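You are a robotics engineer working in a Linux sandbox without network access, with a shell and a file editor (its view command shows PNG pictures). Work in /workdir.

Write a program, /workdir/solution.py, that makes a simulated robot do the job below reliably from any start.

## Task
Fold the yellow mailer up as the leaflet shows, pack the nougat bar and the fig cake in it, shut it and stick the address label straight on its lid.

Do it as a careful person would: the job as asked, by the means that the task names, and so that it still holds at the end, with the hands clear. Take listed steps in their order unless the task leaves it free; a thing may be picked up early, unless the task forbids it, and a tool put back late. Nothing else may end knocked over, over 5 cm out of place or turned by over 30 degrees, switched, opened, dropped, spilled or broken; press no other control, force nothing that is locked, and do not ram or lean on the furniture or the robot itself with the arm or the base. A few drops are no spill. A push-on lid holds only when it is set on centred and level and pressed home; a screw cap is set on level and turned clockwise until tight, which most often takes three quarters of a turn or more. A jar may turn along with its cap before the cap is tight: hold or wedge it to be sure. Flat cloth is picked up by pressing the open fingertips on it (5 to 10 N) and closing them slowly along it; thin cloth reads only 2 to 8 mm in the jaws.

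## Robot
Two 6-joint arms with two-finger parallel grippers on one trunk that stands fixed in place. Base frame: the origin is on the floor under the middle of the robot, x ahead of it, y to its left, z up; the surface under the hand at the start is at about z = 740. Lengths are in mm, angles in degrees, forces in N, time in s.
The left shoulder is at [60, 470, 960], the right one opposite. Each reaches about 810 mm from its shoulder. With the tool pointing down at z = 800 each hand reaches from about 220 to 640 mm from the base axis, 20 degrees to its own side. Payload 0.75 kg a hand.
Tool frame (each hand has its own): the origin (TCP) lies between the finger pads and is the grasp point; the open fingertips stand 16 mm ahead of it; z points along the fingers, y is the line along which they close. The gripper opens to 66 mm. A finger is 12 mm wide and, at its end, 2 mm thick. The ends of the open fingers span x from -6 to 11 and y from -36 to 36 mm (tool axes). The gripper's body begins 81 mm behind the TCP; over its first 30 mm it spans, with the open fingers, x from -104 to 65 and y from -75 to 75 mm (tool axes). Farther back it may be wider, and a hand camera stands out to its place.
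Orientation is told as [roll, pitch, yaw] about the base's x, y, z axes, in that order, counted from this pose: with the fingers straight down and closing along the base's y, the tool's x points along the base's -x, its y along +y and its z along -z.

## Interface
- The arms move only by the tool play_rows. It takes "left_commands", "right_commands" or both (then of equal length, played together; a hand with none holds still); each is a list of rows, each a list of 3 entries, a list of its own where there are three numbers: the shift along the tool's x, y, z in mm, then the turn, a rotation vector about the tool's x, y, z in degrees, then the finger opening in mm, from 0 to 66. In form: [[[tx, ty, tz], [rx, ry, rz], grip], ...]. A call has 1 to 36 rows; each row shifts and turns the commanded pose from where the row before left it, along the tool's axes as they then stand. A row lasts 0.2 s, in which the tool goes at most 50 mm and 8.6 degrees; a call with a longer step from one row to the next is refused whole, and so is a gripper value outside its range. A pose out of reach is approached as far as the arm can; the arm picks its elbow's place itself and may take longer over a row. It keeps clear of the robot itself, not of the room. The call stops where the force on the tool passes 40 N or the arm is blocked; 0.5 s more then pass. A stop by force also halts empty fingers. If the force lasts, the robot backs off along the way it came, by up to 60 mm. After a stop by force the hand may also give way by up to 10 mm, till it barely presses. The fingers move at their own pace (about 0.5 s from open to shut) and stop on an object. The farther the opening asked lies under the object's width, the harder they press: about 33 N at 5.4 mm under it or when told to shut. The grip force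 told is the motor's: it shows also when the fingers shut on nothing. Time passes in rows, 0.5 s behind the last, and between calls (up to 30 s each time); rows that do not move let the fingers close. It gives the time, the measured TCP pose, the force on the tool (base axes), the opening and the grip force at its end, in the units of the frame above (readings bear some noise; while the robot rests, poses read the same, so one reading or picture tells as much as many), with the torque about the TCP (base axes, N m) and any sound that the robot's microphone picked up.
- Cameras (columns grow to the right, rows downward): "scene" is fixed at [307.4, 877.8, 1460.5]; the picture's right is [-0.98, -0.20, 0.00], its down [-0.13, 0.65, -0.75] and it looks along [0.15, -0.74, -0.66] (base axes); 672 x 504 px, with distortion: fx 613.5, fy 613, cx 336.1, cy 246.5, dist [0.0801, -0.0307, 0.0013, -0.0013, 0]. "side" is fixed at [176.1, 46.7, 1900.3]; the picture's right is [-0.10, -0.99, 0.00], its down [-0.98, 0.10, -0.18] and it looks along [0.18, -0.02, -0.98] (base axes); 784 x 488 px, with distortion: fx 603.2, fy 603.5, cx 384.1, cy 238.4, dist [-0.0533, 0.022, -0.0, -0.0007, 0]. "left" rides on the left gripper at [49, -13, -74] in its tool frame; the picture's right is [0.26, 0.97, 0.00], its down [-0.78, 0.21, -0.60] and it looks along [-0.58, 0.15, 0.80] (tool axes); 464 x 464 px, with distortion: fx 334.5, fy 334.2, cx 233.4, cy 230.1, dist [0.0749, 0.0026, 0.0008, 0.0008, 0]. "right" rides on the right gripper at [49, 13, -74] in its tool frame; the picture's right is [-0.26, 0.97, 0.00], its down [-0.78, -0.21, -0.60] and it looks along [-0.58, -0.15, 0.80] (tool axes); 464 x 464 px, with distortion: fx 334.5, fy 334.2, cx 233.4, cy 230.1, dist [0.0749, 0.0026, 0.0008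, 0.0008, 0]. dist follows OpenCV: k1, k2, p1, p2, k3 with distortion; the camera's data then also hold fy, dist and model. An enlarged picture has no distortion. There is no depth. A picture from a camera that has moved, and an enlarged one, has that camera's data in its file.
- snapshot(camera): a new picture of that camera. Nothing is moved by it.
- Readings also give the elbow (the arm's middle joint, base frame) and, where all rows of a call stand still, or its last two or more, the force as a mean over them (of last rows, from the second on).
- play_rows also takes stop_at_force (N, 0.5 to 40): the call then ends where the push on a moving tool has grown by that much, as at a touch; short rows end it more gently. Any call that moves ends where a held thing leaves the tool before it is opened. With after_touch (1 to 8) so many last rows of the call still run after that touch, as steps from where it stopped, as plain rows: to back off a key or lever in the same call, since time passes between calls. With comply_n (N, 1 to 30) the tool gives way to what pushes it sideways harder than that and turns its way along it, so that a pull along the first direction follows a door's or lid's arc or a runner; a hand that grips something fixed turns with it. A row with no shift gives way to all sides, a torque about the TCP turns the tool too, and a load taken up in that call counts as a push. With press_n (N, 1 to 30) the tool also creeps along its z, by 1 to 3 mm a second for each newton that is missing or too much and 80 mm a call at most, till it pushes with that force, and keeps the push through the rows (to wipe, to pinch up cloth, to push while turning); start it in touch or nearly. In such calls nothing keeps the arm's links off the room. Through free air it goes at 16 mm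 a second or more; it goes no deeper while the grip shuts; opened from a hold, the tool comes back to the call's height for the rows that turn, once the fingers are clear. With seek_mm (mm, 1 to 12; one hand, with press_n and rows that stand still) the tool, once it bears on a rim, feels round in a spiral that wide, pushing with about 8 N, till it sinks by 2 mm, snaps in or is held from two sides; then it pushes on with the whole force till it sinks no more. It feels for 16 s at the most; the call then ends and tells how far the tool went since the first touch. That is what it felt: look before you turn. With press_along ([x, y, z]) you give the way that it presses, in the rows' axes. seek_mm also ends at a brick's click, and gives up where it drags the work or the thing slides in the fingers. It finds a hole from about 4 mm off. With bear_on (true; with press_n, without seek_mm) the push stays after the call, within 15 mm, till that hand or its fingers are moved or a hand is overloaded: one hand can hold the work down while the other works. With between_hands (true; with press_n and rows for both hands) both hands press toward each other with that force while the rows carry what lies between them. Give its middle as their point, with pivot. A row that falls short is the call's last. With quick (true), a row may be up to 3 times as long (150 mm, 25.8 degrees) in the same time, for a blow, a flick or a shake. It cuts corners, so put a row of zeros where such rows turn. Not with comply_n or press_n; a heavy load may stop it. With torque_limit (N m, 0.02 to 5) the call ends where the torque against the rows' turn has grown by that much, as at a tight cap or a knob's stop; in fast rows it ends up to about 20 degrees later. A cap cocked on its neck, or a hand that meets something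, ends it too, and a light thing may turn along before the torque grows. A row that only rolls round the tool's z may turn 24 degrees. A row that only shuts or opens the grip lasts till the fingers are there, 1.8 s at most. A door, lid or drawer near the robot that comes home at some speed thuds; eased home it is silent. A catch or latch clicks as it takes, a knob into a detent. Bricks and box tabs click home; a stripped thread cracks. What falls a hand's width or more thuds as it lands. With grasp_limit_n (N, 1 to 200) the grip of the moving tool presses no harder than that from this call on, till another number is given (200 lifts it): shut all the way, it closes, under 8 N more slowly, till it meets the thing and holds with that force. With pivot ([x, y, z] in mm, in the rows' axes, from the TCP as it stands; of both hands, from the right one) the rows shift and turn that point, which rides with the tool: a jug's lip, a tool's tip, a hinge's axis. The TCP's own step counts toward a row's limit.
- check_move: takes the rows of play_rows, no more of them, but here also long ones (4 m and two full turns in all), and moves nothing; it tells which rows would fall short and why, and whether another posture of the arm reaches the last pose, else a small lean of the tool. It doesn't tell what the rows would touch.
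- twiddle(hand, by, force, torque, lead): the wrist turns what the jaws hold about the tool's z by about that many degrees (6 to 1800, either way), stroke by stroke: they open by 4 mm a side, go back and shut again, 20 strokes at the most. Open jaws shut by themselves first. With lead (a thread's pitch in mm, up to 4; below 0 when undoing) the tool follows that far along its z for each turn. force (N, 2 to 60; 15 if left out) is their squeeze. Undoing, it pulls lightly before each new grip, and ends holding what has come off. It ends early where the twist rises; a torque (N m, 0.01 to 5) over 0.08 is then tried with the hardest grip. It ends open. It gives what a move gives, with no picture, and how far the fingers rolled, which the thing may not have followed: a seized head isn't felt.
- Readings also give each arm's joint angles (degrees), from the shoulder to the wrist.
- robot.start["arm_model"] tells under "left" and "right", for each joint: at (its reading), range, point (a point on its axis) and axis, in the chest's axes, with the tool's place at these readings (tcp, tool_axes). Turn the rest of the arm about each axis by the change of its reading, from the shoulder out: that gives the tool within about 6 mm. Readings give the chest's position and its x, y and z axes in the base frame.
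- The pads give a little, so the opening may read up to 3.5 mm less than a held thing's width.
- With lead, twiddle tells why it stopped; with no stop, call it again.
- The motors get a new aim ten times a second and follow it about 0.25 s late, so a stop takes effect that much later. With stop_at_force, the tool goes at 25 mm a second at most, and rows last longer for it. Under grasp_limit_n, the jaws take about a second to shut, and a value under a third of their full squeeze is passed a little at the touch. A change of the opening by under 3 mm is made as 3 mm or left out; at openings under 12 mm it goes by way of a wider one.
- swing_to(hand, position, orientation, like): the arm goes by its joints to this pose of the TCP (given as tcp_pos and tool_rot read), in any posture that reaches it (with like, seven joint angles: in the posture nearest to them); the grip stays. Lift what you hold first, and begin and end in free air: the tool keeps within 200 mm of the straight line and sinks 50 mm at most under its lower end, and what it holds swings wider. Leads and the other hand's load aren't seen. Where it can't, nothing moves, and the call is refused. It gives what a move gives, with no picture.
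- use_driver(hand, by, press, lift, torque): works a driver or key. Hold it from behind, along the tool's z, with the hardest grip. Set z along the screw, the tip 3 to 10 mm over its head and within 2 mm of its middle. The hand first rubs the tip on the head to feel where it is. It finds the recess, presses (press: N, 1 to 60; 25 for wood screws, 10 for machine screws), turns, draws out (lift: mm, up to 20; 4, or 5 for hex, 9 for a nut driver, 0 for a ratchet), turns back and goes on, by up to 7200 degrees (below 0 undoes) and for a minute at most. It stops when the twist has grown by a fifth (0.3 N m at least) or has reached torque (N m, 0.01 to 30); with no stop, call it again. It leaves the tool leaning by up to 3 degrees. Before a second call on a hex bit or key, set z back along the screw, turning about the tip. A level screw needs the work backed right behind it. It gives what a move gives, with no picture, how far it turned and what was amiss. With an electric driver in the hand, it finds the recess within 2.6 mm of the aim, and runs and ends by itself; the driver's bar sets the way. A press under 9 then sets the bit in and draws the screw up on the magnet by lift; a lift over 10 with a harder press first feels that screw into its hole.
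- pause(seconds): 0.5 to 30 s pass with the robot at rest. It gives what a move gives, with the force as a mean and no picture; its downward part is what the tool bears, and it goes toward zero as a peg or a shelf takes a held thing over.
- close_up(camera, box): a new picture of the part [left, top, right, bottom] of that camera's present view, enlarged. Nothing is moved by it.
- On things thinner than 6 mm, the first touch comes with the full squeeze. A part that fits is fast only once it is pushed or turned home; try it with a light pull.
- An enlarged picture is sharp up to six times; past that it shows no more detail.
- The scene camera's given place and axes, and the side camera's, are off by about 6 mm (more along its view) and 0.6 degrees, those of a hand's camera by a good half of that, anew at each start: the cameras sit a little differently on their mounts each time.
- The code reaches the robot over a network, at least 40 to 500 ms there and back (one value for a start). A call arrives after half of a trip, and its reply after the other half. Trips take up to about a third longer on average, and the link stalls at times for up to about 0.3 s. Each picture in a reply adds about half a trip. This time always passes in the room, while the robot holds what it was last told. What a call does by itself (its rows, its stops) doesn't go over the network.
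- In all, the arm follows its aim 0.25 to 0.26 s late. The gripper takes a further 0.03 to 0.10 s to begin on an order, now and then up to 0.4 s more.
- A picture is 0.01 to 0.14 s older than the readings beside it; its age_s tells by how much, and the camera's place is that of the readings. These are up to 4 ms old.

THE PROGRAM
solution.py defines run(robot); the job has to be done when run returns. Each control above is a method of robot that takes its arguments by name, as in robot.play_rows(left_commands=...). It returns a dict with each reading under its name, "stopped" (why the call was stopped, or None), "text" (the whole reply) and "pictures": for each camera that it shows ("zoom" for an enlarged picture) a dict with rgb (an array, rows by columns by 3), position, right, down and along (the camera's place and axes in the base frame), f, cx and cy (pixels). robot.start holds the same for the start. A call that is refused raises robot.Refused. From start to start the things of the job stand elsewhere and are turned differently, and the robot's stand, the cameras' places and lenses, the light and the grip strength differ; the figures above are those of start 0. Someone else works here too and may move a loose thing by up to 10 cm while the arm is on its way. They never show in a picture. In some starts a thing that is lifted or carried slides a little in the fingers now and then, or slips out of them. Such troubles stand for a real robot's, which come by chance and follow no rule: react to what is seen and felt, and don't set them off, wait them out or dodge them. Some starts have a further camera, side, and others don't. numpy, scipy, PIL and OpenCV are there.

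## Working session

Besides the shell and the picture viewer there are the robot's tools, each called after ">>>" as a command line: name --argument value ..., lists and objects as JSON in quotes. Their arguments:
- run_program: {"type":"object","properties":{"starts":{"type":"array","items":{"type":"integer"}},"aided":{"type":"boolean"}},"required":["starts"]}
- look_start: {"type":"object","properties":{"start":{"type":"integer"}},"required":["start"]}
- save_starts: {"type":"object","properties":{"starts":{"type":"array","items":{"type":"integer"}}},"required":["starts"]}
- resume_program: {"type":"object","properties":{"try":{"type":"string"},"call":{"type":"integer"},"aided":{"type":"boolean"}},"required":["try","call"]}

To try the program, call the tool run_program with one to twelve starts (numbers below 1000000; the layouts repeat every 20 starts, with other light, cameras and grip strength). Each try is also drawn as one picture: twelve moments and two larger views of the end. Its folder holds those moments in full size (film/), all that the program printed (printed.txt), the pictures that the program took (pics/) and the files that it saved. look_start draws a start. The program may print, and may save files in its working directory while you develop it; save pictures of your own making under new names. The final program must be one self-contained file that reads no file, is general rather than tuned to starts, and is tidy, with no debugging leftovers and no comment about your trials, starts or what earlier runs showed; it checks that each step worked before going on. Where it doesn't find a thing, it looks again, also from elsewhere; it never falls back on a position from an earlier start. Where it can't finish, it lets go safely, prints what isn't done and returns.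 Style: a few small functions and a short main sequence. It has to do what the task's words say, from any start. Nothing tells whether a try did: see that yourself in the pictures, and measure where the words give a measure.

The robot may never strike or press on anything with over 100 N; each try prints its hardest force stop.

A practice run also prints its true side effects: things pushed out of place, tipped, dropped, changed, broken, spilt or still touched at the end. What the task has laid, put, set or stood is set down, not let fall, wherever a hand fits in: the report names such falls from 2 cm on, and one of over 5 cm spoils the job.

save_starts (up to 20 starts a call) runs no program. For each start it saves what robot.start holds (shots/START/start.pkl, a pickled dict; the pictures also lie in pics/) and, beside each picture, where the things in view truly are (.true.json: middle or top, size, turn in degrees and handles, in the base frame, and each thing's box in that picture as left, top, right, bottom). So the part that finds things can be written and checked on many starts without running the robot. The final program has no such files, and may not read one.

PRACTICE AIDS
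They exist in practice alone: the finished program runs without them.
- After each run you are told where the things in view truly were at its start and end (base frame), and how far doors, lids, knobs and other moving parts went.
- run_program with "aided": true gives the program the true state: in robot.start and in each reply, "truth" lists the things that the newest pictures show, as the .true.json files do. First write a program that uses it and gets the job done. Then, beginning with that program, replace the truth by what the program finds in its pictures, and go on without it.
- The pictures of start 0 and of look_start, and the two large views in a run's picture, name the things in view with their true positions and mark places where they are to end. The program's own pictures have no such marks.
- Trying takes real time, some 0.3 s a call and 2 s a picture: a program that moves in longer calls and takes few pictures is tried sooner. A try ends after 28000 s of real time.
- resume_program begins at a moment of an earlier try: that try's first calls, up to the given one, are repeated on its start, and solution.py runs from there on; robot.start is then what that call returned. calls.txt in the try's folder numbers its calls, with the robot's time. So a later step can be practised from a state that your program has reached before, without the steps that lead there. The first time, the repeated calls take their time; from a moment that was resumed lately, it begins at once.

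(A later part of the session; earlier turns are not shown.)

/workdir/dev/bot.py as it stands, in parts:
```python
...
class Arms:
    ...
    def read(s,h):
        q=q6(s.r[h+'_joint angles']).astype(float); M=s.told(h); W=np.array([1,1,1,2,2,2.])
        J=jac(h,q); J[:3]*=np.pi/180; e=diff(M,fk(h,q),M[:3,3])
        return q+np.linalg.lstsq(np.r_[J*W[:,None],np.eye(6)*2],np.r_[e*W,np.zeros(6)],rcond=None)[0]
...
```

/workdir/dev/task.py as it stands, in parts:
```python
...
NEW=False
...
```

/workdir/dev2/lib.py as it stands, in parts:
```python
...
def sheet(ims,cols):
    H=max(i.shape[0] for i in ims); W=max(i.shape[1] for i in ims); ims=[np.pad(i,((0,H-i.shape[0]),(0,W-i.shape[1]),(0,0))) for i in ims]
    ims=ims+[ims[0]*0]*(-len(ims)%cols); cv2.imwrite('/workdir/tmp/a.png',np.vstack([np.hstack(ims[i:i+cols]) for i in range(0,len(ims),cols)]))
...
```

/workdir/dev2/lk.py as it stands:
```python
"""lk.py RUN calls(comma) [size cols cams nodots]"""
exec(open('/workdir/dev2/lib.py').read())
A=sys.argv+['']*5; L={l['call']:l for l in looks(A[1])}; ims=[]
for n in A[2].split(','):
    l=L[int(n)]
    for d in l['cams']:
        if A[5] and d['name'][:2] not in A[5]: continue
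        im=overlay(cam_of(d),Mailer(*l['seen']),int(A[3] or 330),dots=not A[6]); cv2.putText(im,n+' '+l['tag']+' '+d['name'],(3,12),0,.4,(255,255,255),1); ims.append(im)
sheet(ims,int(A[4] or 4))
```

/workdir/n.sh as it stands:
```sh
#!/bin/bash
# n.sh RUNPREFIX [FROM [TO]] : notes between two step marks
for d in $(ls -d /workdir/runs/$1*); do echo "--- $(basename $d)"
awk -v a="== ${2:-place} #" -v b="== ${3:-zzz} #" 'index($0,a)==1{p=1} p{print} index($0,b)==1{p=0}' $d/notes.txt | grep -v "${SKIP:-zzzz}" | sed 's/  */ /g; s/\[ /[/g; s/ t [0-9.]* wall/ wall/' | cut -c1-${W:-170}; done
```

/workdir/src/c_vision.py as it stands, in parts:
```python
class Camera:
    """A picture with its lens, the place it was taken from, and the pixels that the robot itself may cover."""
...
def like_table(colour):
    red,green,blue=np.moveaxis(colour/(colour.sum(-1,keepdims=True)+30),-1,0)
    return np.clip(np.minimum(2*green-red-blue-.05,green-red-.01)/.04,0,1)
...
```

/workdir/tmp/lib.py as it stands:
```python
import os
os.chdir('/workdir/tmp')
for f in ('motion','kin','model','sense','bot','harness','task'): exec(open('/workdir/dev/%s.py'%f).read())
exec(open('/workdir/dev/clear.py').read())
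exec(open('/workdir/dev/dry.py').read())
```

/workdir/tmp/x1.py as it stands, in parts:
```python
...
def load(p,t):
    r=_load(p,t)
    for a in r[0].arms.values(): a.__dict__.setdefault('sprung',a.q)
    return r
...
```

```bash
cd /workdir && ./n.sh 070 "left side"
```

```text
--- 070_start14
== left side #162 wall 2
 . tipped #164 back=81 L e[-3 -1 0] w0.0 g25 R e[-2 0 -3] w2.0 g33 
 . at edge #165 back=81 beL=73 L e[1 1 -1] w0.0 g25 R e[-2 0 -3] w2.0 g33 
 . lowered #166 back=77 ouL=5 toL=8 inL=8 beL=73 L e[3 7 -2] w0.0 g26 R e[1 -2 5] w2.3 g33 
 . half #167 back=77 ouL=43 toL=30 inL=8 beL=73 feL=71 L e[1 0 0] w0.0 g25 R e[1 -1 5] w2.7 g32 
look half #171 scsileri 0.87 [445 22 0 -86] e[-3 6 0] front=69 back=77 ouL=45 toL=17(30)? inL=20(8)? beL=74 feL=76(71)
look wall #176 scsileri 0.85 [446 23 0 -86] e[-3 6 0] front=69 back=89 ouL=46 toL=16(27)? inL=20(7)? beL=74(85)? feL=75(71)
 . up #177 back=90 ouL=90 toL=35 inL=9 beL=90 feL=95 L e[3 3 -3] w0.0 g25 R e[0 1 4] w2.3 g33 
look up #181 scsileri 0.87 [447 23 0 -86] e[-2 6 0] front=69 back=90 ouL=91 toL=35? inL=11? beL=90 feL=90(95)
 . over #182 front=68 back=91 ouL=90 toL=42 inL=11 beL=90 feL=96 L e[4 3 -2] w65.9 g0 R e[0 1 4] w2.3 g33 
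 . upright #183 front=86 back=91 ouL=90 toL=62 inL=8 beL=90 feL=90 L e[1 2 -4] w39.0 g0 R e[0 1 4] w2.3 g33 
look upright #187 scsileri 0.87 [448 24 0 -87] e[-3 5 0] front=85 back=91 ouL=90 toL=58(62)? inL=13(8)? beL=90 feL=90
 . again #188 front=86 back=91 ouL=90 toL=67 inL=9 beL=90 feL=90 L e[-1 0 -6] w39.4 g1 R e[0 1 4] w2.0 g33 
look upright #192 scsileri 0.84 [450 25 0 -88] e[-3 5 0] front=86 back=91 ouL=90 toL=61(67)? inL=16(9)? beL=90 feL=90
 . again #193 front=87 back=91 ouL=90 toL=69 inL=9 beL=90 feL=90 L e[-1 0 -6] w39.4 g1 R e[0 1 4] w2.0 g33 
look upright #197 scsileri 0.84 [452 26 0 -90] e[-3 5 0] front=87 back=91 ouL=90 toL=62(69)? inL=17(9)? beL=90 feL=90
 . flat #198 front=90 back=91 ouL=90 toL=100 inL=12 beL=90 feL=90 L e[-1 0 -5] w34.3 g1 R e[0 1 4] w2.0 g33 
 . locked #199 front=90 back=91 ouL=90 toL=99 inL=60 beL=90 feL=90 L e[-2 6 -16] w31.6 g1 R e[-2 4 4] w2.0 g33 
 . swung #200 front=85 back=91 ouL=88 toL=93 inL=45 beL=90 feL=89 L e[0 6 -9] w44.5 g1 R e[-2 4 4] w2.0 g33 
look swung #203 scsiri 0.89 [453 31 0 -92] e[-3 5 0] front=85 back=92 ouL=90 toL=104(93)? inL=29(45)? beL=90 feL=90
 . deep #204 front=84 back=91 ouL=88 toL=92 inL=55 beL=90 feL=89 L e[2 3 -5] w53.0 g0 R e[-2 4 4] w2.0 g33 
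 . rolled #205 front=85 back=91 ouL=89 toL=93 inL=69 beL=90 feL=90 L e[1 1 -2] w27.3 g1 R e[-2 4 4] w2.0 g33 
 . home #206 front=83 back=91 ouL=90 toL=78 inL=90 beL=90 feL=90 L e[0 0 0] w18.3 g11 R e[-2 3 4] w2.0 g33 
 . rock 3 #207 front=83 back=91 ouL=90 toL=70 inL=110 beL=90 feL=90 L e[2 1 -1] w8.6 g28 R e[0 2 4] w2.0 g33 
 . rock 6 #208 front=83 back=91 ouL=90 toL=69 inL=111 beL=90 feL=90 L e[2 0 -1] w9.0 g29 R e[0 2 4] w2.0 g33 
 . rock 9 #209 front=83 back=91 ouL=90 toL=67 inL=112 beL=90 feL=90 L e[1 -1 -1] w10.5 g33 R e[-1 3 4] w2.0 g33 
 . rock 12 #210 front=83 back=91 ouL=90 toL=64 inL=112 beL=90 feL=90 L e[1 -2 -1] w12.5 g33 R e[-2 4 4] w2.0 g33 
 . rock 0 #211 front=83 back=91 ouL=90 toL=77 inL=103 beL=90 feL=90 L e[0 0 -2] w8.2 g28 R e[-3 5 4] w2.0 g33 
 . rock -6 #212 front=84 back=91 ouL=90 toL=80 inL=101 beL=90 feL=90 L e[1 0 -2] w9.0 g30 R e[-3 4 4] w2.0 g33 click, click
look rolled #217 scsiri 0.88 [452 32 0 -92] e[-2 5 -1] front=87 back=92 ouL=91 toL=87(80)? inL=90(99)? beL=90 feL=90
== left top #217 wall 313
 . pressed #222 back=91 ouL=90 toL=91 inL=90 beL=90 feL=90 L e[4 -1 -1] w0.0 g25 R e[-3 5 4] w2.0 g33 
== left hold #223 wall 340
 . pinched outer #229 front=88 back=91 ouL=90 toL=90 inL=90 beL=90 feL=90 L e[0 0 4] w8.2 g33 R e[-4 6 4] w2.0 g33 
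 route right 21 margin 13 [8. 151.]
look holds side #237 scsiri 0.92 [450 33 0 -92] e[-3 4 0] front=87 back=91 ouL=90 toL=90 inL=90 beL=90 feL=90
== slide #237 wall 412
look slid #242 scsiri 0.92 [389 97 0 -90] e[-3 4 0] front=88 back=91 ouL=90 toL=90 inL=90 beL=90 feL=90
== right ears #242 wall 436
 . ear in #245 front=88 ouL=90 toL=90 inL=90 beL=90 feL=90 feR=161 L e[5 -2 3] w8.2 g33 R e[2 0 2] w0.0 g26 
look front ear #251 scsiri 0.91 [389 97 0 -90] e[-3 4 0] front=88 back=91 ouL=90 toL=90 inL=90 beL=90 feL=90 feR=86
 . ear in #254 front=88 back=90 ouL=90 toL=90 inL=90 beL=90 feL=90 beR=162 feR=85 L e[5 -2 3] w8.2 g33 R e[0 3 0] w0.0 g26 
look back ear #260 scsiri 0.90 [389 97 0 -90] e[-2 4 0] front=88 back=91 ouL=90 toL=90 inL=90 beL=90 feL=90 beR=85 feR=86
== right side #260 wall 574
 . tipped #262 front=88 back=90 ouL=90 toL=90 inL=90 beL=90 feL=90 L e[2 2 -1] w8.2 g33 R e[0 -1 3] w0.0 g26 
 . at edge #263 front=88 back=90 ouL=90 toL=90 inL=90 beL=90 feL=90 L e[2 2 -1] w8.2 g33 R e[0 2 2] w0.0 g26 
 . lowered #264 ouL=90 toL=91 inL=90 beL=90 feL=90 ouR=46 toR=11 inR=10 beR=86 feR=85 L e[1 4 2] w8.2 g33 R e[1 0 0] w0.0 g25 
 . half #265 ouL=90 toL=91 inL=89 beL=90 feL=90 ouR=57 toR=6 inR=5 beR=87 feR=86 L e[2 4 2] w8.2 g33 R e[1 1 0] w0.0 g26 
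look half #268 scsiri 0.91 [385 104 0 -90] e[-3 5 0] front=88 back=90 ouL=90 toL=90 inL=90 beL=90 feL=90 ouR=54 toR=8? inR=9(5)? beR=87 feR=87
 . up #269 ouL=90 toL=91 inL=89 beL=90 feL=90 ouR=90 toR=33 inR=11 beR=90 feR=90 L e[2 3 2] w8.2 g34 R e[3 -1 1] w0.0 g26 
look up #272 scsiri 0.92 [386 103 0 -90] e[-2 5 0] front=88 back=90 ouL=90 toL=90 inL=90 beL=90 feL=90 ouR=91 toR=36? inR=10? beR=90 feR=90
 . over #273 front=88 ouL=90 toL=91 inL=89 beL=90 feL=90 ouR=90 toR=42 inR=10 beR=90 feR=90 L e[3 3 2] w8.2 g33 R e[1 0 0] w65.9 g0 
 . upright #274 front=88 ouL=90 toL=91 inL=89 beL=90 feL=90 ouR=90 toR=55 inR=11 beR=90 feR=90 L e[3 3 2] w8.2 g33 R e[-1 1 -1] w38.6 g0 
 . flat #275 front=88 ouL=90 toL=91 inL=89 beL=90 feL=90 ouR=90 toR=100 inR=11 beR=90 feR=90 L e[3 3 2] w8.2 g33 R e[-1 0 -4] w35.5 g1 
 . locked #276 front=88 ouL=90 toL=91 inL=89 beL=90 feL=90 ouR=89 toR=98 inR=61 beR=90 feR=90 L e[3 2 2] w8.2 g33 R e[-4 -4 -13] w32.4 g1 
 . swung #277 front=88 ouL=90 toL=91 inL=89 beL=90 feL=90 ouR=88 toR=95 inR=46 beR=89 feR=89 L e[3 1 2] w8.2 g33 R e[0 -5 -8] w46.8 g1 
look swung #280 scsiri 0.91 [386 100 0 -90] e[-2 4 0] front=88 back=90 ouL=90 toL=90 inL=90 beL=90 feL=90 ouR=88 toR=108(95)? inR=31(49)? beR=90 feR=90
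 . deep #281 front=88 ouL=90 toL=91 inL=89 beL=90 feL=90 ouR=88 toR=92 inR=49 beR=89 feR=89 L e[3 1 2] w8.2 g33 R e[2 -2 1] w52.3 g1 
 . rolled #282 front=88 ouL=90 toL=91 inL=89 beL=90 feL=90 ouR=89 toR=98 inR=58 beR=90 feR=89 L e[3 1 2] w8.2 g33 R e[2 1 3] w26.9 g1 
 . home #283 front=88 ouL=90 toL=91 inL=89 beL=90 feL=90 ouR=89 toR=94 inR=67 beR=90 feR=90 L e[3 1 2] w8.2 g32 R e[0 1 5] w21.4 g31 
 . rock 3 #284 front=88 ouL=90 toL=91 inL=89 beL=90 feL=90 ouR=89 toR=81 inR=87 beR=90 feR=89 L e[3 1 2] w8.2 g32 R e[0 1 4] w17.2 g24 
 . rock 6 #285 front=88 ouL=90 toL=91 inL=89 beL=90 feL=90 ouR=90 toR=70 inR=105 beR=90 feR=90 L e[4 1 2] w8.2 g33 R e[0 0 4] w11.7 g33 
 . rock 9 #286 front=88 ouL=90 toL=91 inL=89 beL=90 feL=90 ouR=90 toR=70 inR=109 beR=90 feR=90 L e[3 1 2] w8.2 g33 R e[1 0 4] w10.9 g33 
 . rock 12 #287 front=88 ouL=90 toL=91 inL=89 beL=90 feL=90 ouR=90 toR=67 inR=109 beR=90 feR=90 L e[4 1 2] w8.2 g33 R e[1 2 4] w12.9 g33 
 . rock 0 #288 front=88 ouL=90 toL=91 inL=89 beL=90 feL=90 ouR=90 toR=79 inR=101 beR=90 feR=90 L e[4 0 2] w8.2 g33 R e[0 0 3] w8.2 g33 
 . rock -6 #289 front=88 ouL=90 toL=91 inL=89 beL=90 feL=90 ouR=90 toR=81 inR=100 beR=90 feR=90 L e[4 0 2] w8.2 g33 R e[1 0 3] w9.0 g33 click, click
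look rolled #294 scsiri 0.91 [387 99 0 -90] e[-2 4 0] front=88 back=90 ouL=90 toL=90 inL=90 beL=90 feL=90 ouR=91 toR=90(81)? inR=90(98)? beR=90 feR=90
== right top #294 wall 799
 . pressed #299 ouL=90 toL=92 inL=89 beL=90 feL=90 ouR=90 toR=95 inR=86 beR=90 feR=90 L e[4 0 2] w8.2 g33 R e[1 0 0] w0.0 g26 
== centre #300 wall 829
look slid #306 scsiri 0.90 [398 43 0 -90] e[-2 4 0] front=89 back=90 ouL=90 toL=90 inL=90 beL=90 feL=90 ouR=90 toR=90 inR=90(86) beR=90 feR=90
== right wing #306 wall 871
 . wing flat #310 front=89 lid=8 ouL=90 toL=93 inL=88 beL=90 feL=90 toR=94 wiR=22 L e[5 3 1] w8.2 g33 R e[5 -2 2] w0.0 g23 
look wing #315 scsiri 0.89 [387 40 0 -94] e[-2 4 1] front=89 back=90 lid=7 ouL=90 toL=90(93) inL=90 beL=90 feL=90 ouR=90 toR=90(94) inR=90 beR=90 feR=90 wiR=95(22)
== right hold #315 wall 962
 route right 21 margin 2 [0. 9.]
 . pinched outer #320 front=89 ouL=90 toL=93 inL=87 beL=90 feL=90 ouR=90 toR=94 inR=87 beR=90 feR=90 L e[3 0 1] w8.6 g33 R e[-1 0 -1] w8.2 g34 
look holds side #328 scsile 0.70 [387 39 0 -94] e[-2 5 0] front=89 back=91 lid=4 ouL=90 toL=90 inL=90 beL=90 feL=90 ouR=90 toR=90(94) inR=90(87) beR=90 feR=90 wiR=95(21)?
== firm #328 wall 1038
look slid #333 scsile 0.82 [397 40 0 -91] e[-3 4 0] front=89 back=91 lid=4 ouL=90 toL=90 inL=90 beL=90 feL=90 ouR=90 toR=90(94) inR=90(87) beR=90 feR=90 wiR=95(21)?
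== left wing #333 wall 1060
 . wing flat #337 front=89 lid=7 toL=92 beL=90 wiL=19 ouR=90 toR=94 inR=86 beR=90 feR=90 L e[4 1 -3] w0.0 g26 R e[0 -1 -1] w8.2 g33 
look wing #342 scsile 0.74 [387 43 0 -86] e[-2 5 0] front=89 back=90 lid=9 ouL=90 toL=90 inL=90 beL=90 feL=90 wiL=83(17) ouR=90 toR=90(94) inR=90(86) beR=90 feR=90 wiR=95
== pin #342 wall 1140
look pin #351 scsileri 0.72 [395 42 0 -89] e[-3 5 0] front=89 back=90 lid=7 ouL=90 toL=90 inL=90 beL=90 feL=90 wiL=84(17) ouR=90 toR=90 inR=90(86) beR=90 feR=90 wiR=96(16
 . pinned #356 front=89 back=91 lid=6 toL=92 wiL=17 ouR=90 toR=93 inR=86 beR=90 feR=90 wiR=16 L e[0 1 4] w43.3 g0 R e[-1 1 1] w0.0 g24 
== tuck #356 wall 1184
 . pinched tuck #363 front=89 back=91 lid=6 wiL=17 ouR=90 toR=95 inR=86 beR=90 feR=90 wiR=16 L e[1 0 -1] w2.0 g34 R e[-1 1 0] w0.0 g26 
 . creased #364 back=89 lid=9 tuck=94 toL=92 wiL=-16 ouR=90 toR=95 inR=85 beR=90 feR=90 wiR=16 L e[0 -2 -2] w2.0 g33 R e[0 1 0] w0.0 g26 
look tuck #372 scsileri 0.84 [404 41 0 -94] e[-3 5 0] front=89 back=90 lid=6 tuck=47 ouL=89 toL=90 inL=90 beL=90 feL=90 wiL=82(-3) ouR=90 toR=90(95) inR=90(85) beR=90 feR
== shut #372 wall 1287
 . lid 6 47 #375 front=90 back=90 lid=8 tuck=49 wiL=-3 ouR=90 toR=95 inR=85 beR=90 feR=90 wiR=16 L e[2 0 -3] w44.9 g0 R e[0 1 0] w0.0 g26 
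 . lid 9 54 #376 front=90 back=91 lid=11 tuck=52 wiL=-3 ouR=90 toR=95 inR=85 beR=90 feR=90 wiR=16 L e[2 1 -2] w44.9 g0 R e[0 1 0] w0.0 g26 
 . lid 12 62 #377 front=90 back=91 lid=14 tuck=58 wiL=-3 ouR=90 toR=95 inR=85 beR=90 feR=90 wiR=12 L e[1 1 -1] w44.9 g0 R e[0 1 0] w0.0 g26 
 . lid 15 70 #378 front=90 back=91 lid=16 tuck=66 wiL=-3 ouR=90 toR=95 inR=85 beR=90 feR=90 wiR=8 L e[2 2 0] w44.9 g0 R e[0 1 0] w0.0 g26 
 . lid 18 78 #379 front=90 back=91 lid=20 tuck=72 wiL=-3 ouR=90 toR=95 inR=85 beR=90 feR=90 L e[0 2 1] w44.9 g0 R e[0 1 0] w0.0 g26 
 . lid 22 83 #380 front=90 back=91 lid=24 tuck=77 wiL=-3 ouR=90 toR=95 inR=85 beR=90 feR=90 wiR=-9 L e[1 2 2] w44.9 g0 R e[0 1 0] w0.0 g26 
 . lid 27 88 #381 front=90 back=91 lid=30 tuck=84 wiL=-3 ouR=90 toR=95 inR=85 beR=90 feR=90 wiR=-18 L e[1 2 1] w44.9 g0 R e[0 1 0] w0.0 g26 
 . lid 32 93 #382 front=90 back=91 lid=34 tuck=89 wiL=-3 ouR=90 toR=95 inR=85 beR=90 feR=90 wiR=-26 L e[1 2 2] w45.2 g1 R e[0 1 0] w0.0 g26 
 . lid 37 98 #383 front=90 back=91 lid=36 tuck=97 wiL=-3 ouR=90 toR=95 inR=85 beR=90 feR=90 wiR=-29 L e[1 0 3] w45.2 g0 R e[0 1 0] w0.0 g26 
 . lid 42 103 #384 front=90 lid=38 tuck=103 toL=92 wiL=-3 ouR=90 toR=95 inR=85 beR=90 feR=90 wiR=-32 L e[1 -1 3] w43.3 g3 R e[0 1 0] w0.0 g26 
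 . lid 46 105 #385 front=90 lid=44 tuck=106 toL=92 wiL=-3 ouR=90 toR=95 inR=85 beR=90 feR=90 wiR=-39 L e[1 -1 3] w43.3 g2 R e[0 1 0] w0.0 g25 
 . lid 50 107 #386 front=90 lid=48 tuck=108 toL=92 wiL=-3 ouR=90 toR=95 inR=85 beR=90 feR=90 wiR=-43 L e[1 -1 3] w44.9 g3 R e[0 1 0] w0.0 g26 
 . lid 55 110 #387 front=90 lid=53 tuck=108 toL=92 wiL=-3 ouR=90 toR=95 inR=85 beR=90 feR=90 wiR=-47 L e[0 -1 4] w44.9 g4 R e[0 1 0] w0.0 g26 
 . lid 59 110 #388 front=90 lid=58 tuck=109 toL=92 wiL=-5 ouR=90 toR=95 inR=85 beR=90 feR=90 wiR=-50 L e[0 -1 3] w44.9 g3 R e[0 1 0] w0.0 g26 
 . lid 64 110 #389 front=90 lid=63 tuck=111 toL=92 wiL=-10 ouR=90 toR=95 inR=85 beR=90 feR=90 wiR=-54 L e[1 0 1] w45.2 g3 R e[0 1 0] w0.0 g26 
 . lid 68 108 #390 front=90 lid=65 tuck=110 toL=92 wiL=-11 ouR=90 toR=95 inR=85 beR=90 feR=90 wiR=-55 L e[2 0 3] w47.2 g3 R e[0 1 0] w0.0 g25 
 . lid 72 106 #391 front=90 lid=68 tuck=110 toL=92 feL=90 ouR=90 toR=95 inR=85 beR=90 feR=90 wiR=-57 L e[2 0 4] w47.2 g4 R e[0 1 0] w0.0 g26 
look opened #396 scsileri 0.71 [404 41 0 -94] e[-3 5 0] front=89 back=91 lid=70 tuck=104 ouL=89 toL=90 inL=90 beL=90 feL=90 wiL=82? ouR=90 toR=90(95) inR=90(85) beR=90 fe
 . shut #398 front=89 lid=90 tuck=90 toL=92 feL=90 ouR=90 toR=95 inR=85 beR=90 feR=90 wiR=-65 L e[4 4 0] w65.9 g0 R e[0 0 0] w0.0 g26 
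look shut #420 scsileri 0.07 [247 -76 0 -73] e[-41 325 -9] front=89 back=91 lid=90? tuck=90? ouL=89 toL=90 inL=90(84) beL=90 feL=90 wiL=82? ouR=90 toR=90 inR=90 beR=90 fe
TROUBLE the mailer is not where it should be #420
```

```bash
cd /workdir
grep -n -i "def .*wing" -A16 exp/e2*.py dev/task.py | cut -c1-240 | head -50; grep -h -i "wing" runs/04[89]*/notes.txt runs/050*/notes.txt | sed 's/  */ /g; s/outer[LR]=[0-9]* //g; s/[bf]ear[LR]=[0-9]* //g; s/top[LR]=[0-9]* //g; s/inner[LR]=[0-9]* //g' | cut -c1-140 | tail -40; python3 dev2/lk.py 070 315,342 380 4 "" 1
```

```text
dev/task.py:194:def fold_wing(a,v,g):
dev/task.py-195-    h=v.near; look(a,v.box,'lid'); g.renew(a); R=Ry(68)@frame(-EZ,x=EX); v['lid']=0
dev/task.py-196-    def at(th):
dev/task.py-197-        v['wing']=max(th,0); p=xf(v.panel('lid'),[87,180,THICK/2])+Rz(-th)@[38,np.interp(th,[0,40,90,135],[8,4,3,1.5]),0]
dev/task.py-198-        w=np.clip(v.panel('lid')[1,3]*0+64-p[1],8,66) if th>30 else 20
dev/task.py-199-        return {h:v.put(finger(p,R,w,-EY),w)}
dev/task.py-200-    M,w,_=at(-20)[h]
dev/task.py-201-    a.go(joint=True,step=40,**{h:(shift(0,0,40)@M@shift(0,0,-50),w)}); a.go(step=15,**{h:M}); tr(a,'behind')
dev/task.py-202-    a.follow(v.box,at,span(-20,90,8),wait=1); look(a,v.box,'lid',v.name('wing'),keep=1); tr(a,'wing 90')
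dev/task.py-203-    a.follow(v.box,at,span(90,140,8),wait=1); look(a,v.box,'lid',v.name('wing'),keep=1); tr(a,'wing 140')
dev/task.py-204-    a.follow(v.box,at,span(140,172,8)); clamp(a,h); look(a,v.box,'lid',v.name('wing'),keep=1); tr(a,'wing flat')
dev/task.py-205-    a.follow(v.box,at,span(172,75,8)); v['wing']=90; back_off(a,h,50); look(a,v.box,'lid',v.name('wing')); tr(a,'wing free')
dev/task.py-206-def pin_down(a,v):
dev/task.py-207-    """v.near lets go of its wall and holds the mailer down by the wall's top"""
dev/task.py-208-    h=v.near; at=lambda X,z,f=0:v.put(tip([X,0,z],Ry(45)@frame(-EZ,x=-EY)),0,-f*EZ)
dev/task.py-209-    a.go(**{h:(None,0)}); clamp(a,h,24); back_off(a,h,70); a.go(**{h:v.world(shift(90,-30,30)@v.local(a.aim(h)))}); a.go(joint=True,step=40,**{h:at(170,100)}); look(a,v.box); a.go(**{h:at(100,80)})
dev/task.py-210-    a.go(**{h:at(95,68)}); a.settle(h); a.go(step=4,**{h:[at(95,62),at(95,62,18)]}); tr(a,'pinned')
ear in # 175 t 354.0 ([379.0, 105.0, 742.0], -91.0, 0) front=88 wingL=-1 
ear free # 178 t 360.1 ([379.0, 105.0, 742.0], -91.0, 0) front=88 wingR=1 
behind # 181 t 364.0 ([378.0, 106.0, 742.0], -91.0, 0) front=88 wingR=1 
ear in # 182 t 369.5 ([378.0, 106.0, 742.0], -91.0, 0) back=90 wingR=1 
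ear free # 185 t 376.0 ([379.0, 106.0, 742.0], -91.0, 0) front=88 wingR=1 
right ears # 188 t 376.0 ([379.0, 106.0, 742.0], -91.0, 0) front=88 wingR=1 
tipped # 190 t 379.1 ([379.0, 104.0, 803.0], -91.0, 11) front=88 outerR=-3 wingR=1 
at edge # 192 t 385.7 ([385.0, 117.0, 797.0], -90.0, 8) front=88 back=90 wingL=-1 
lowered # 193 t 387.7 ([378.0, 105.0, 743.0], -90.0, 1) front=88 wingR=1 
half # 195 t 389.8 ([378.0, 105.0, 742.0], -90.0, 0) front=88 wingR=1 
wall # 198 t 391.0 ([378.0, 105.0, 742.0], -90.0, 0) wingR=1 
up # 200 t 397.7 ([378.0, 105.0, 741.0], -90.0, 0) wingR=1 
over # 203 t 402.0 ([375.0, 103.0, 741.0], -93.0, 0) front=88 wingR=1 
pressed # 242 t 447.9 ([383.0, 102.0, 741.0], -89.0, 0) wingR=1 
right side # 244 t 449.6 ([382.0, 101.0, 741.0], -89.0, 0) front=91 wingR=1 
centre # 247 t 462.0 ([392.0, 42.0, 741.0], -91.0, 0) front=91 back=89 wingL=-1 
behind # 250 t 466.8 ([392.0, 42.0, 741.0], -91.0, 0) front=91 back=89 wingR=1 wingL=-1 
wing 90 # 252 t 470.5 ([391.0, 42.0, 745.0], -91.0, 2) front=91 back=91 lid=7 wingR=70 wingL=-1 
wing 140 # 254 t 473.0 ([391.0, 42.0, 744.0], -91.0, 2) front=91 lid=-3 wingR=136 wingL=-1 
wing flat # 257 t 476.9 ([392.0, 42.0, 743.0], -91.0, 1) front=91 back=90 lid=-1 wingR=172 
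wing free # 260 t 481.9 ([392.0, 42.0, 741.0], -91.0, 0) front=91 back=90 wingR=96 wingL=-1 
holds wall # 266 t 491.1 ([392.0, 42.0, 742.0], -91.0, 0) front=91 back=90 wingR=96 wingL=-1 
behind # 275 t 505.0 ([393.0, 39.0, 741.0], -91.0, 0) front=91 back=90 wingR=96 wingL=-1 
wing 90 # 277 t 509.2 ([391.0, 39.0, 745.0], -90.0, 2) front=91 back=91 lid=4 wingR=96 wingL=81 
wing 140 # 279 t 511.6 ([395.0, 38.0, 744.0], -91.0, 2) front=91 lid=-1 wingR=96 wingL=138 
wing flat # 282 t 520.0 ([396.0, 37.0, 744.0], -92.0, 2) front=91 wingR=96 wingL=172 
wing free # 285 t 524.7 ([394.0, 37.0, 742.0], -91.0, 0) front=90 back=90 wingR=96 wingL=102 
pinned # 298 t 548.6 ([395.0, 38.0, 741.0], -91.0, 0) front=90 back=90 wingR=96 wingL=102 
tuck held # 305 t 560.3 ([395.0, 38.0, 742.0], -91.0, 0) front=90 back=90 wingR=96 wingL=102 
creased # 307 t 564.8 ([398.0, 38.0, 742.0], -93.0, 0) front=90 back=88 lid=7 tuck=93 wingR=96 wingL=104 
tuck free # 311 t 569.8 ([398.0, 38.0, 741.0], -92.0, 0) front=90 back=90 lid=2 tuck=48 wingR=96 wingL=102 
lid 20 80 # 319 t 583.5 ([398.0, 38.0, 742.0], -92.0, 0) front=90 back=91 lid=18 tuck=77 wingR=96 wingL=102 
lid 40 105 # 325 t 589.0 ([398.0, 38.0, 741.0], -92.0, 0) front=90 back=90 lid=40 tuck=106 wingR=96 wingL=102 
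lid 55 115 # 331 t 594.2 ([398.0, 38.0, 741.0], -92.0, 0) front=90 back=89 lid=19 tuck=61 wingR=96 wingL=102 
lid 64 115 # 335 t 597.6 ([398.0, 38.0, 741.0], -92.0, 0) front=90 back=89 lid=19 tuck=61 wingR=96 wingL=102 
lid 72 108 # 341 t 602.6 ([398.0, 38.0, 741.0], -92.0, 0) front=90 back=89 lid=19 tuck=61 wingR=96 wingL=102 
lid 70 98 # 348 t 608.2 ([398.0, 38.0, 741.0], -92.0, 0) front=90 back=90 lid=19 tuck=61 wingR=96 wingL=102 
shut # 353 t 615.6 ([398.0, 38.0, 741.0], -92.0, 0) front=90 back=89 lid=22 tuck=107 wingR=96 wingL=102 
alone # 356 t 618.5 ([402.0, 18.0, 742.0], -99.0, 0) front=90 lid=16 tuck=55 wingR=96 wingL=102 
ready # 360 t 623.1 ([414.0, 22.0, 742.0], -105.0, 0) tuck=55 wingR=96 wingL=102 
```

View /workdir/tmp/a.png

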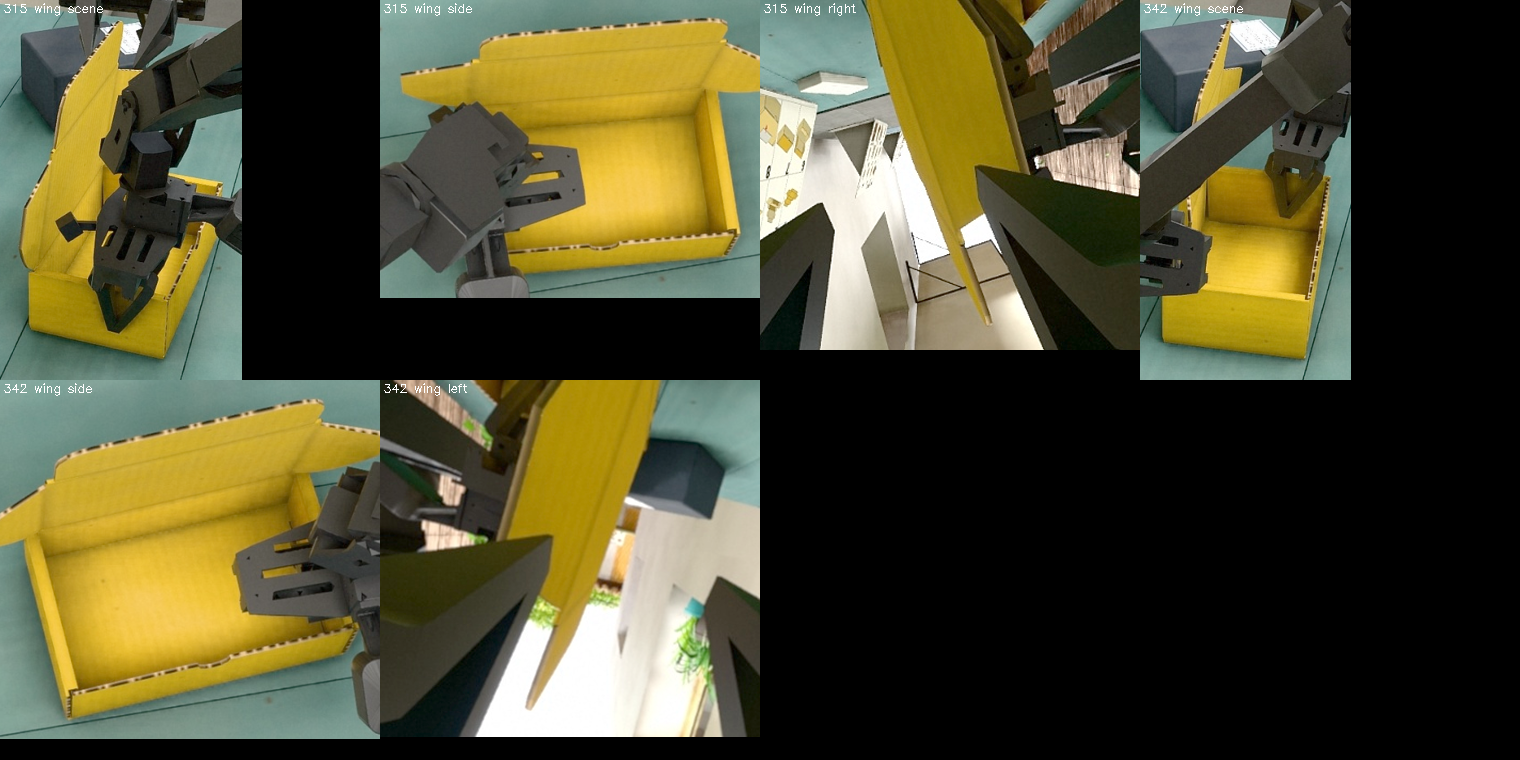

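```bash
cd /workdir && cat > tmp/col.py <<'E'
exec(open('/workdir/dev2/lib.py').read())
from collections import defaultdict
S=defaultdict(list); ims=[]
for s in range(20):
    st=pickle.load(open('/workdir/shots/%d/start.pkl'%s,'rb'))
    for cam in ('scene','side'):
        c=Camera(st['pictures'][cam])
        for x in json.load(open('/workdir/shots/%d/pics/000_%s.true.json'%(s,cam))):
            if x['name'] in ('nougat bar','fig cake','address label'):
                l,t,r,b=x['box']; im=c.rgb[max(t-3,0):b+3,max(l-3,0):r+3]
                if min(im.shape[:2])<8: continue
                p=im.reshape(-1,3); p=p[like_table(p)<.3]
                if len(p)<50: continue
                if x['name']=='fig cake':
                    k=(np.minimum(p[:,0],p[:,2])-p[:,1]); S[x['name']].append(np.median(p[k>np.percentile(k,70)],0))
                else: S[x['name']].append(np.median(p[p.sum(1)>np.percentile(p.sum(1),50)],0))
                if s%3==0: ims.append(cv2.resize(im[...,::-1].astype(np.uint8),(130,130)))
for n,v in S.items():
    v=np.array(v); print(n,len(v)); print(v[np.argsort(v.sum(1))][::3].astype(int).tolist())
sheet(ims,11)
E
python3 tmp/col.py; ls runs/056_start11/pics | tail -32 | grep png | tr '\n' ' '; tail -32 runs/056_start11/notes.txt | grep -v "^ [lr] " | cut -c1-150
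```

```text
452_left.png 460_side.png 461_zoom.png 468_side.png 469_zoom.png 473_side.png 474_zoom.png 481_side.png 482_zoom.png 484_side.png 485_zoom.png 487_side.png 488_zoom.png 506_side.png 507_zoom.png     l # 338 aim [346.9  38.9 805.7] err [ 0.4  3.4 -3.8] rot [ 0.8 -0.2  0. ] F [-0.4  0.1 22.4] w 66.0 1.1
None
alone # 341 t 605.8 ([394.0, 20.0, 742.0], -94.0, 0) front=89 lid=91 tuck=88 wingR=96 wingL=102 
    r # 341 aim [ 398.5 -104.9  847.6] err [-0.5 -1.9  1.5] rot [-0.  -0.4  0. ] F [ 7.9  6.4 -5.5] w 0.0 23.4
ready # 345 t 610.5 ([394.0, 20.0, 742.0], -94.0, 0) front=89 lid=91 wingR=96 wingL=102 
    l # 345 aim [ 330.  400. 1000.] err [-0.3  0.4  3.8] rot [-1.  -0.6  0.2] F [ 8.4 -3.7  1.3] w 65.6 0.1
    r # 345 aim [ 330. -400. 1000.] err [-2.8 -2.   4. ] rot [ 0.7 -0.6 -0.2] F [8.5 3.1 1.7] w 0.0 23.0
label [ 480.5 -398.3  815.5]
[-22.3  54.1  77.1  54.1 101.4 -50.2]
pinched [([476.0, -395.0, 820.0], -68.0, 0, [76.0, 50.0, 0.0], [815.0, 825.0])] None
pulled [([449.0, -410.0, 807.0], -68.0, 25, [76.0, 50.0, 0.0], [790.0, 824.0])] None
up [([437.0, -415.0, 864.0], -68.0, 24, [76.0, 50.0, 0.0], [848.0, 881.0])] None
over [([397.0, 17.0, 861.0], -94.0, 25, [76.0, 50.0, 0.0], [844.0, 879.0])] None
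[ 43.4  30.2 113.3 132.8  43.2 -61.1]
near [([397.0, 22.0, 827.0], -94.0, 26, [76.0, 50.0, 0.0], [809.0, 845.0])] None
touch [([397.0, 20.0, 812.0], -95.0, 17, [76.0, 50.0, 0.0], [800.0, 823.0])] None
low [([396.0, 20.0, 807.0], -94.0, 6, [76.0, 50.0, 0.0], [799.0, 816.0])] None
held [([396.0, 20.0, 807.0], -94.0, 9, [76.0, 50.0, 0.0], [799.0, 815.0])] None
opened [([396.0, 21.0, 809.0], -94.0, 17, [76.0, 50.0, 0.0], [799.0, 819.0])] None
out [([396.0, 19.0, 800.0], -93.0, 2, [76.0, 50.0, 0.0], [799.0, 801.0])] None
done [([396.0, 19.0, 800.0], -93.0, 2, [76.0, 50.0, 0.0], [799.0, 801.0])] NoneTraceback (most recent call last):
  File "/workdir/tmp/col.py", line 9, in <module>
    if x['name'] in ('nougat bar','fig cake','address label'):
       ~^^^^^^^^
TypeError: string indices must be integers, not 'str'
```

View /workdir/tmp/a.png

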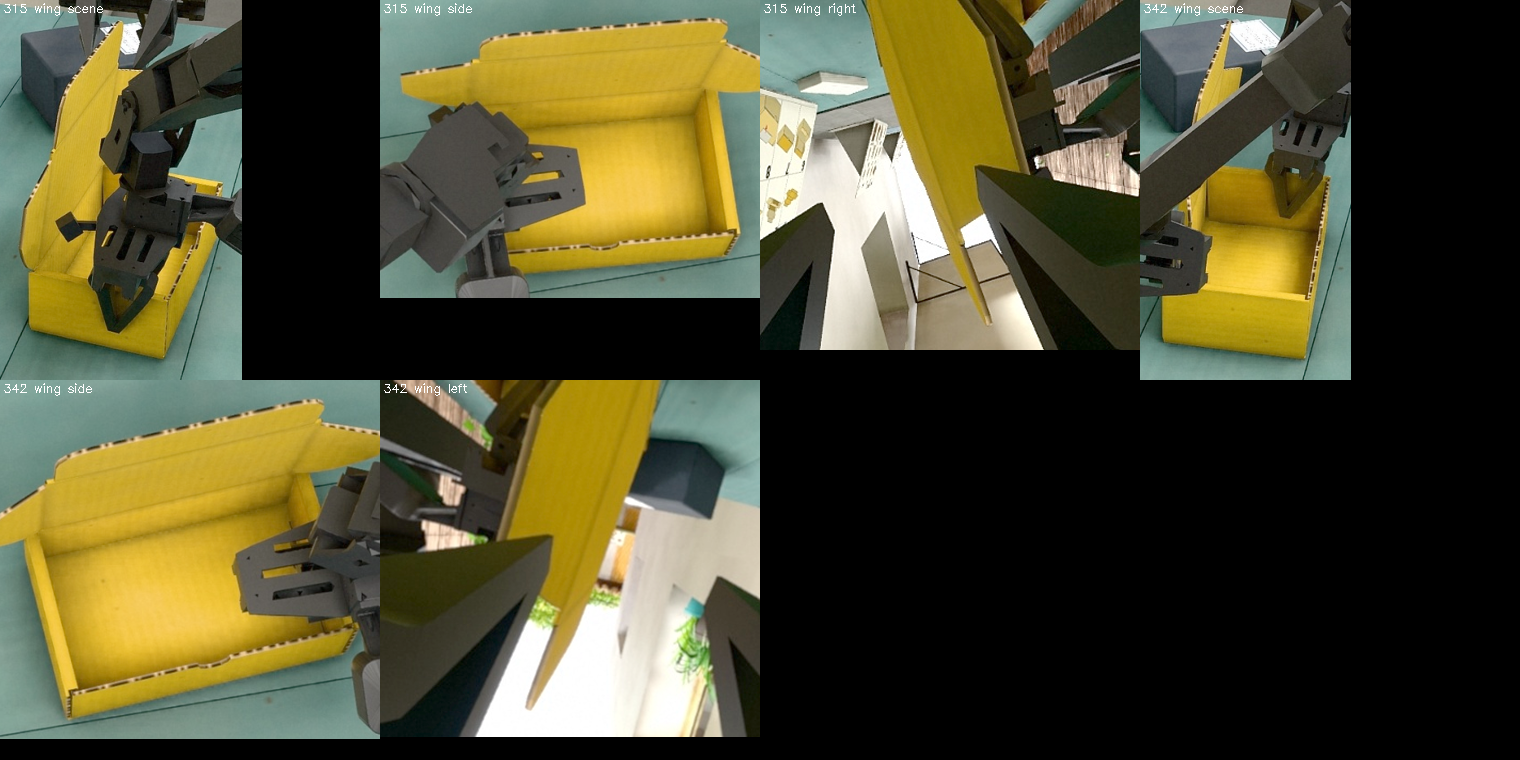

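```bash
cd /workdir && python3 - <<'E'
s=open('tmp/col.py').read()
s=s.replace("for x in json.load(open('/workdir/shots/%d/pics/000_%s.true.json'%(s,cam))):","for x in json.load(open('/workdir/shots/%d/pics/000_%s.true.json'%(s,cam)))['things']:")
s=s.replace("sheet(ims,11)","""sheet(ims[:22],11); A=cv2.imread('/workdir/tmp/a.png')
fs=sorted(glob.glob('/workdir/runs/056_start11/pics/*_right.png'))[-6:]; z=sorted(glob.glob('/workdir/runs/056_start11/pics/*_zoom.png'))
sheet([cv2.resize(cv2.imread(f),(286,286),interpolation=3) for f in fs[-4:]+z[:1]+z[1:6]],5); cv2.imwrite('/workdir/tmp/a.png',np.vstack([A,cv2.imread('/workdir/tmp/a.png')]))""")
open('tmp/col.py','w').write(s)
E
python3 tmp/col.py
```

```text
Traceback (most recent call last):
  File "/workdir/tmp/col.py", line 10, in <module>
    l,t,r,b=x['box']; im=c.rgb[max(t-3,0):b+3,max(l-3,0):r+3]
            ~^^^^^^^
KeyError: 'box'
```

View /workdir/tmp/a.png

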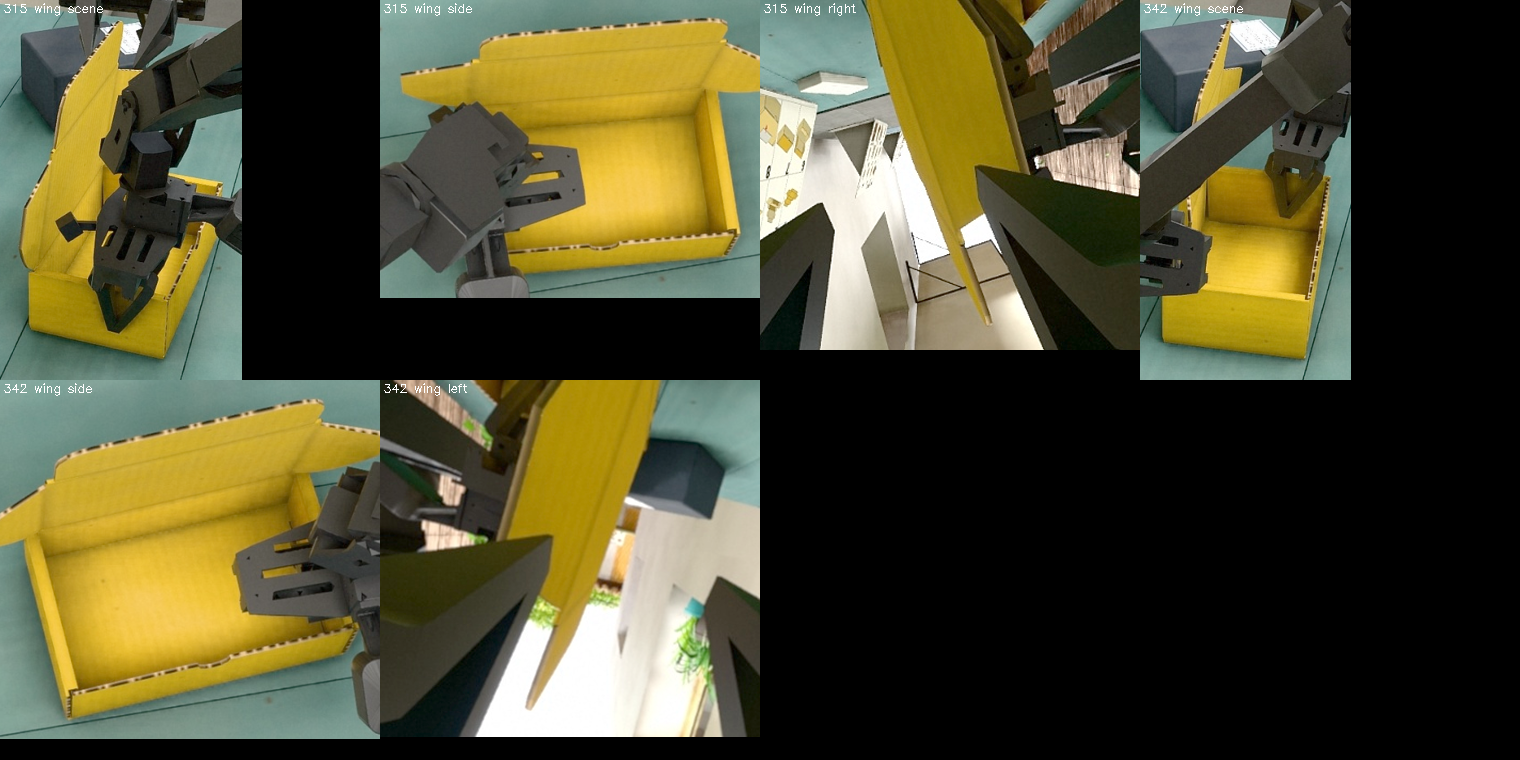

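```bash
cd /workdir && sed -i "s/if x\['name'\] in ('nougat bar','fig cake','address label'):/if 'box' in x and x['name'] in ('nougat bar','fig cake','address label'):/" tmp/col.py && python3 tmp/col.py
```

```text
nougat bar 40
[[124, 122, 106], [202, 189, 164], [209, 199, 175], [209, 205, 184], [221, 203, 181], [231, 213, 184], [226, 220, 197], [240, 219, 192], [243, 227, 196], [255, 228, 193], [243, 234, 204], [240, 238, 214], [255, 250, 221], [255, 255, 243]]
fig cake 39
[[57, 18, 46], [82, 31, 55], [83, 31, 65], [82, 38, 66], [78, 47, 69], [99, 31, 72], [99, 32, 75], [102, 39, 70], [106, 35, 78], [99, 53, 76], [103, 59, 82], [107, 56, 86], [123, 89, 105]]
address label 39
[[113, 127, 126], [193, 205, 200], [198, 208, 205], [211, 207, 209], [215, 214, 211], [212, 218, 219], [224, 222, 217], [233, 234, 226], [230, 234, 234], [246, 236, 231], [244, 245, 232], [248, 248, 238], [249, 255, 255]]
```

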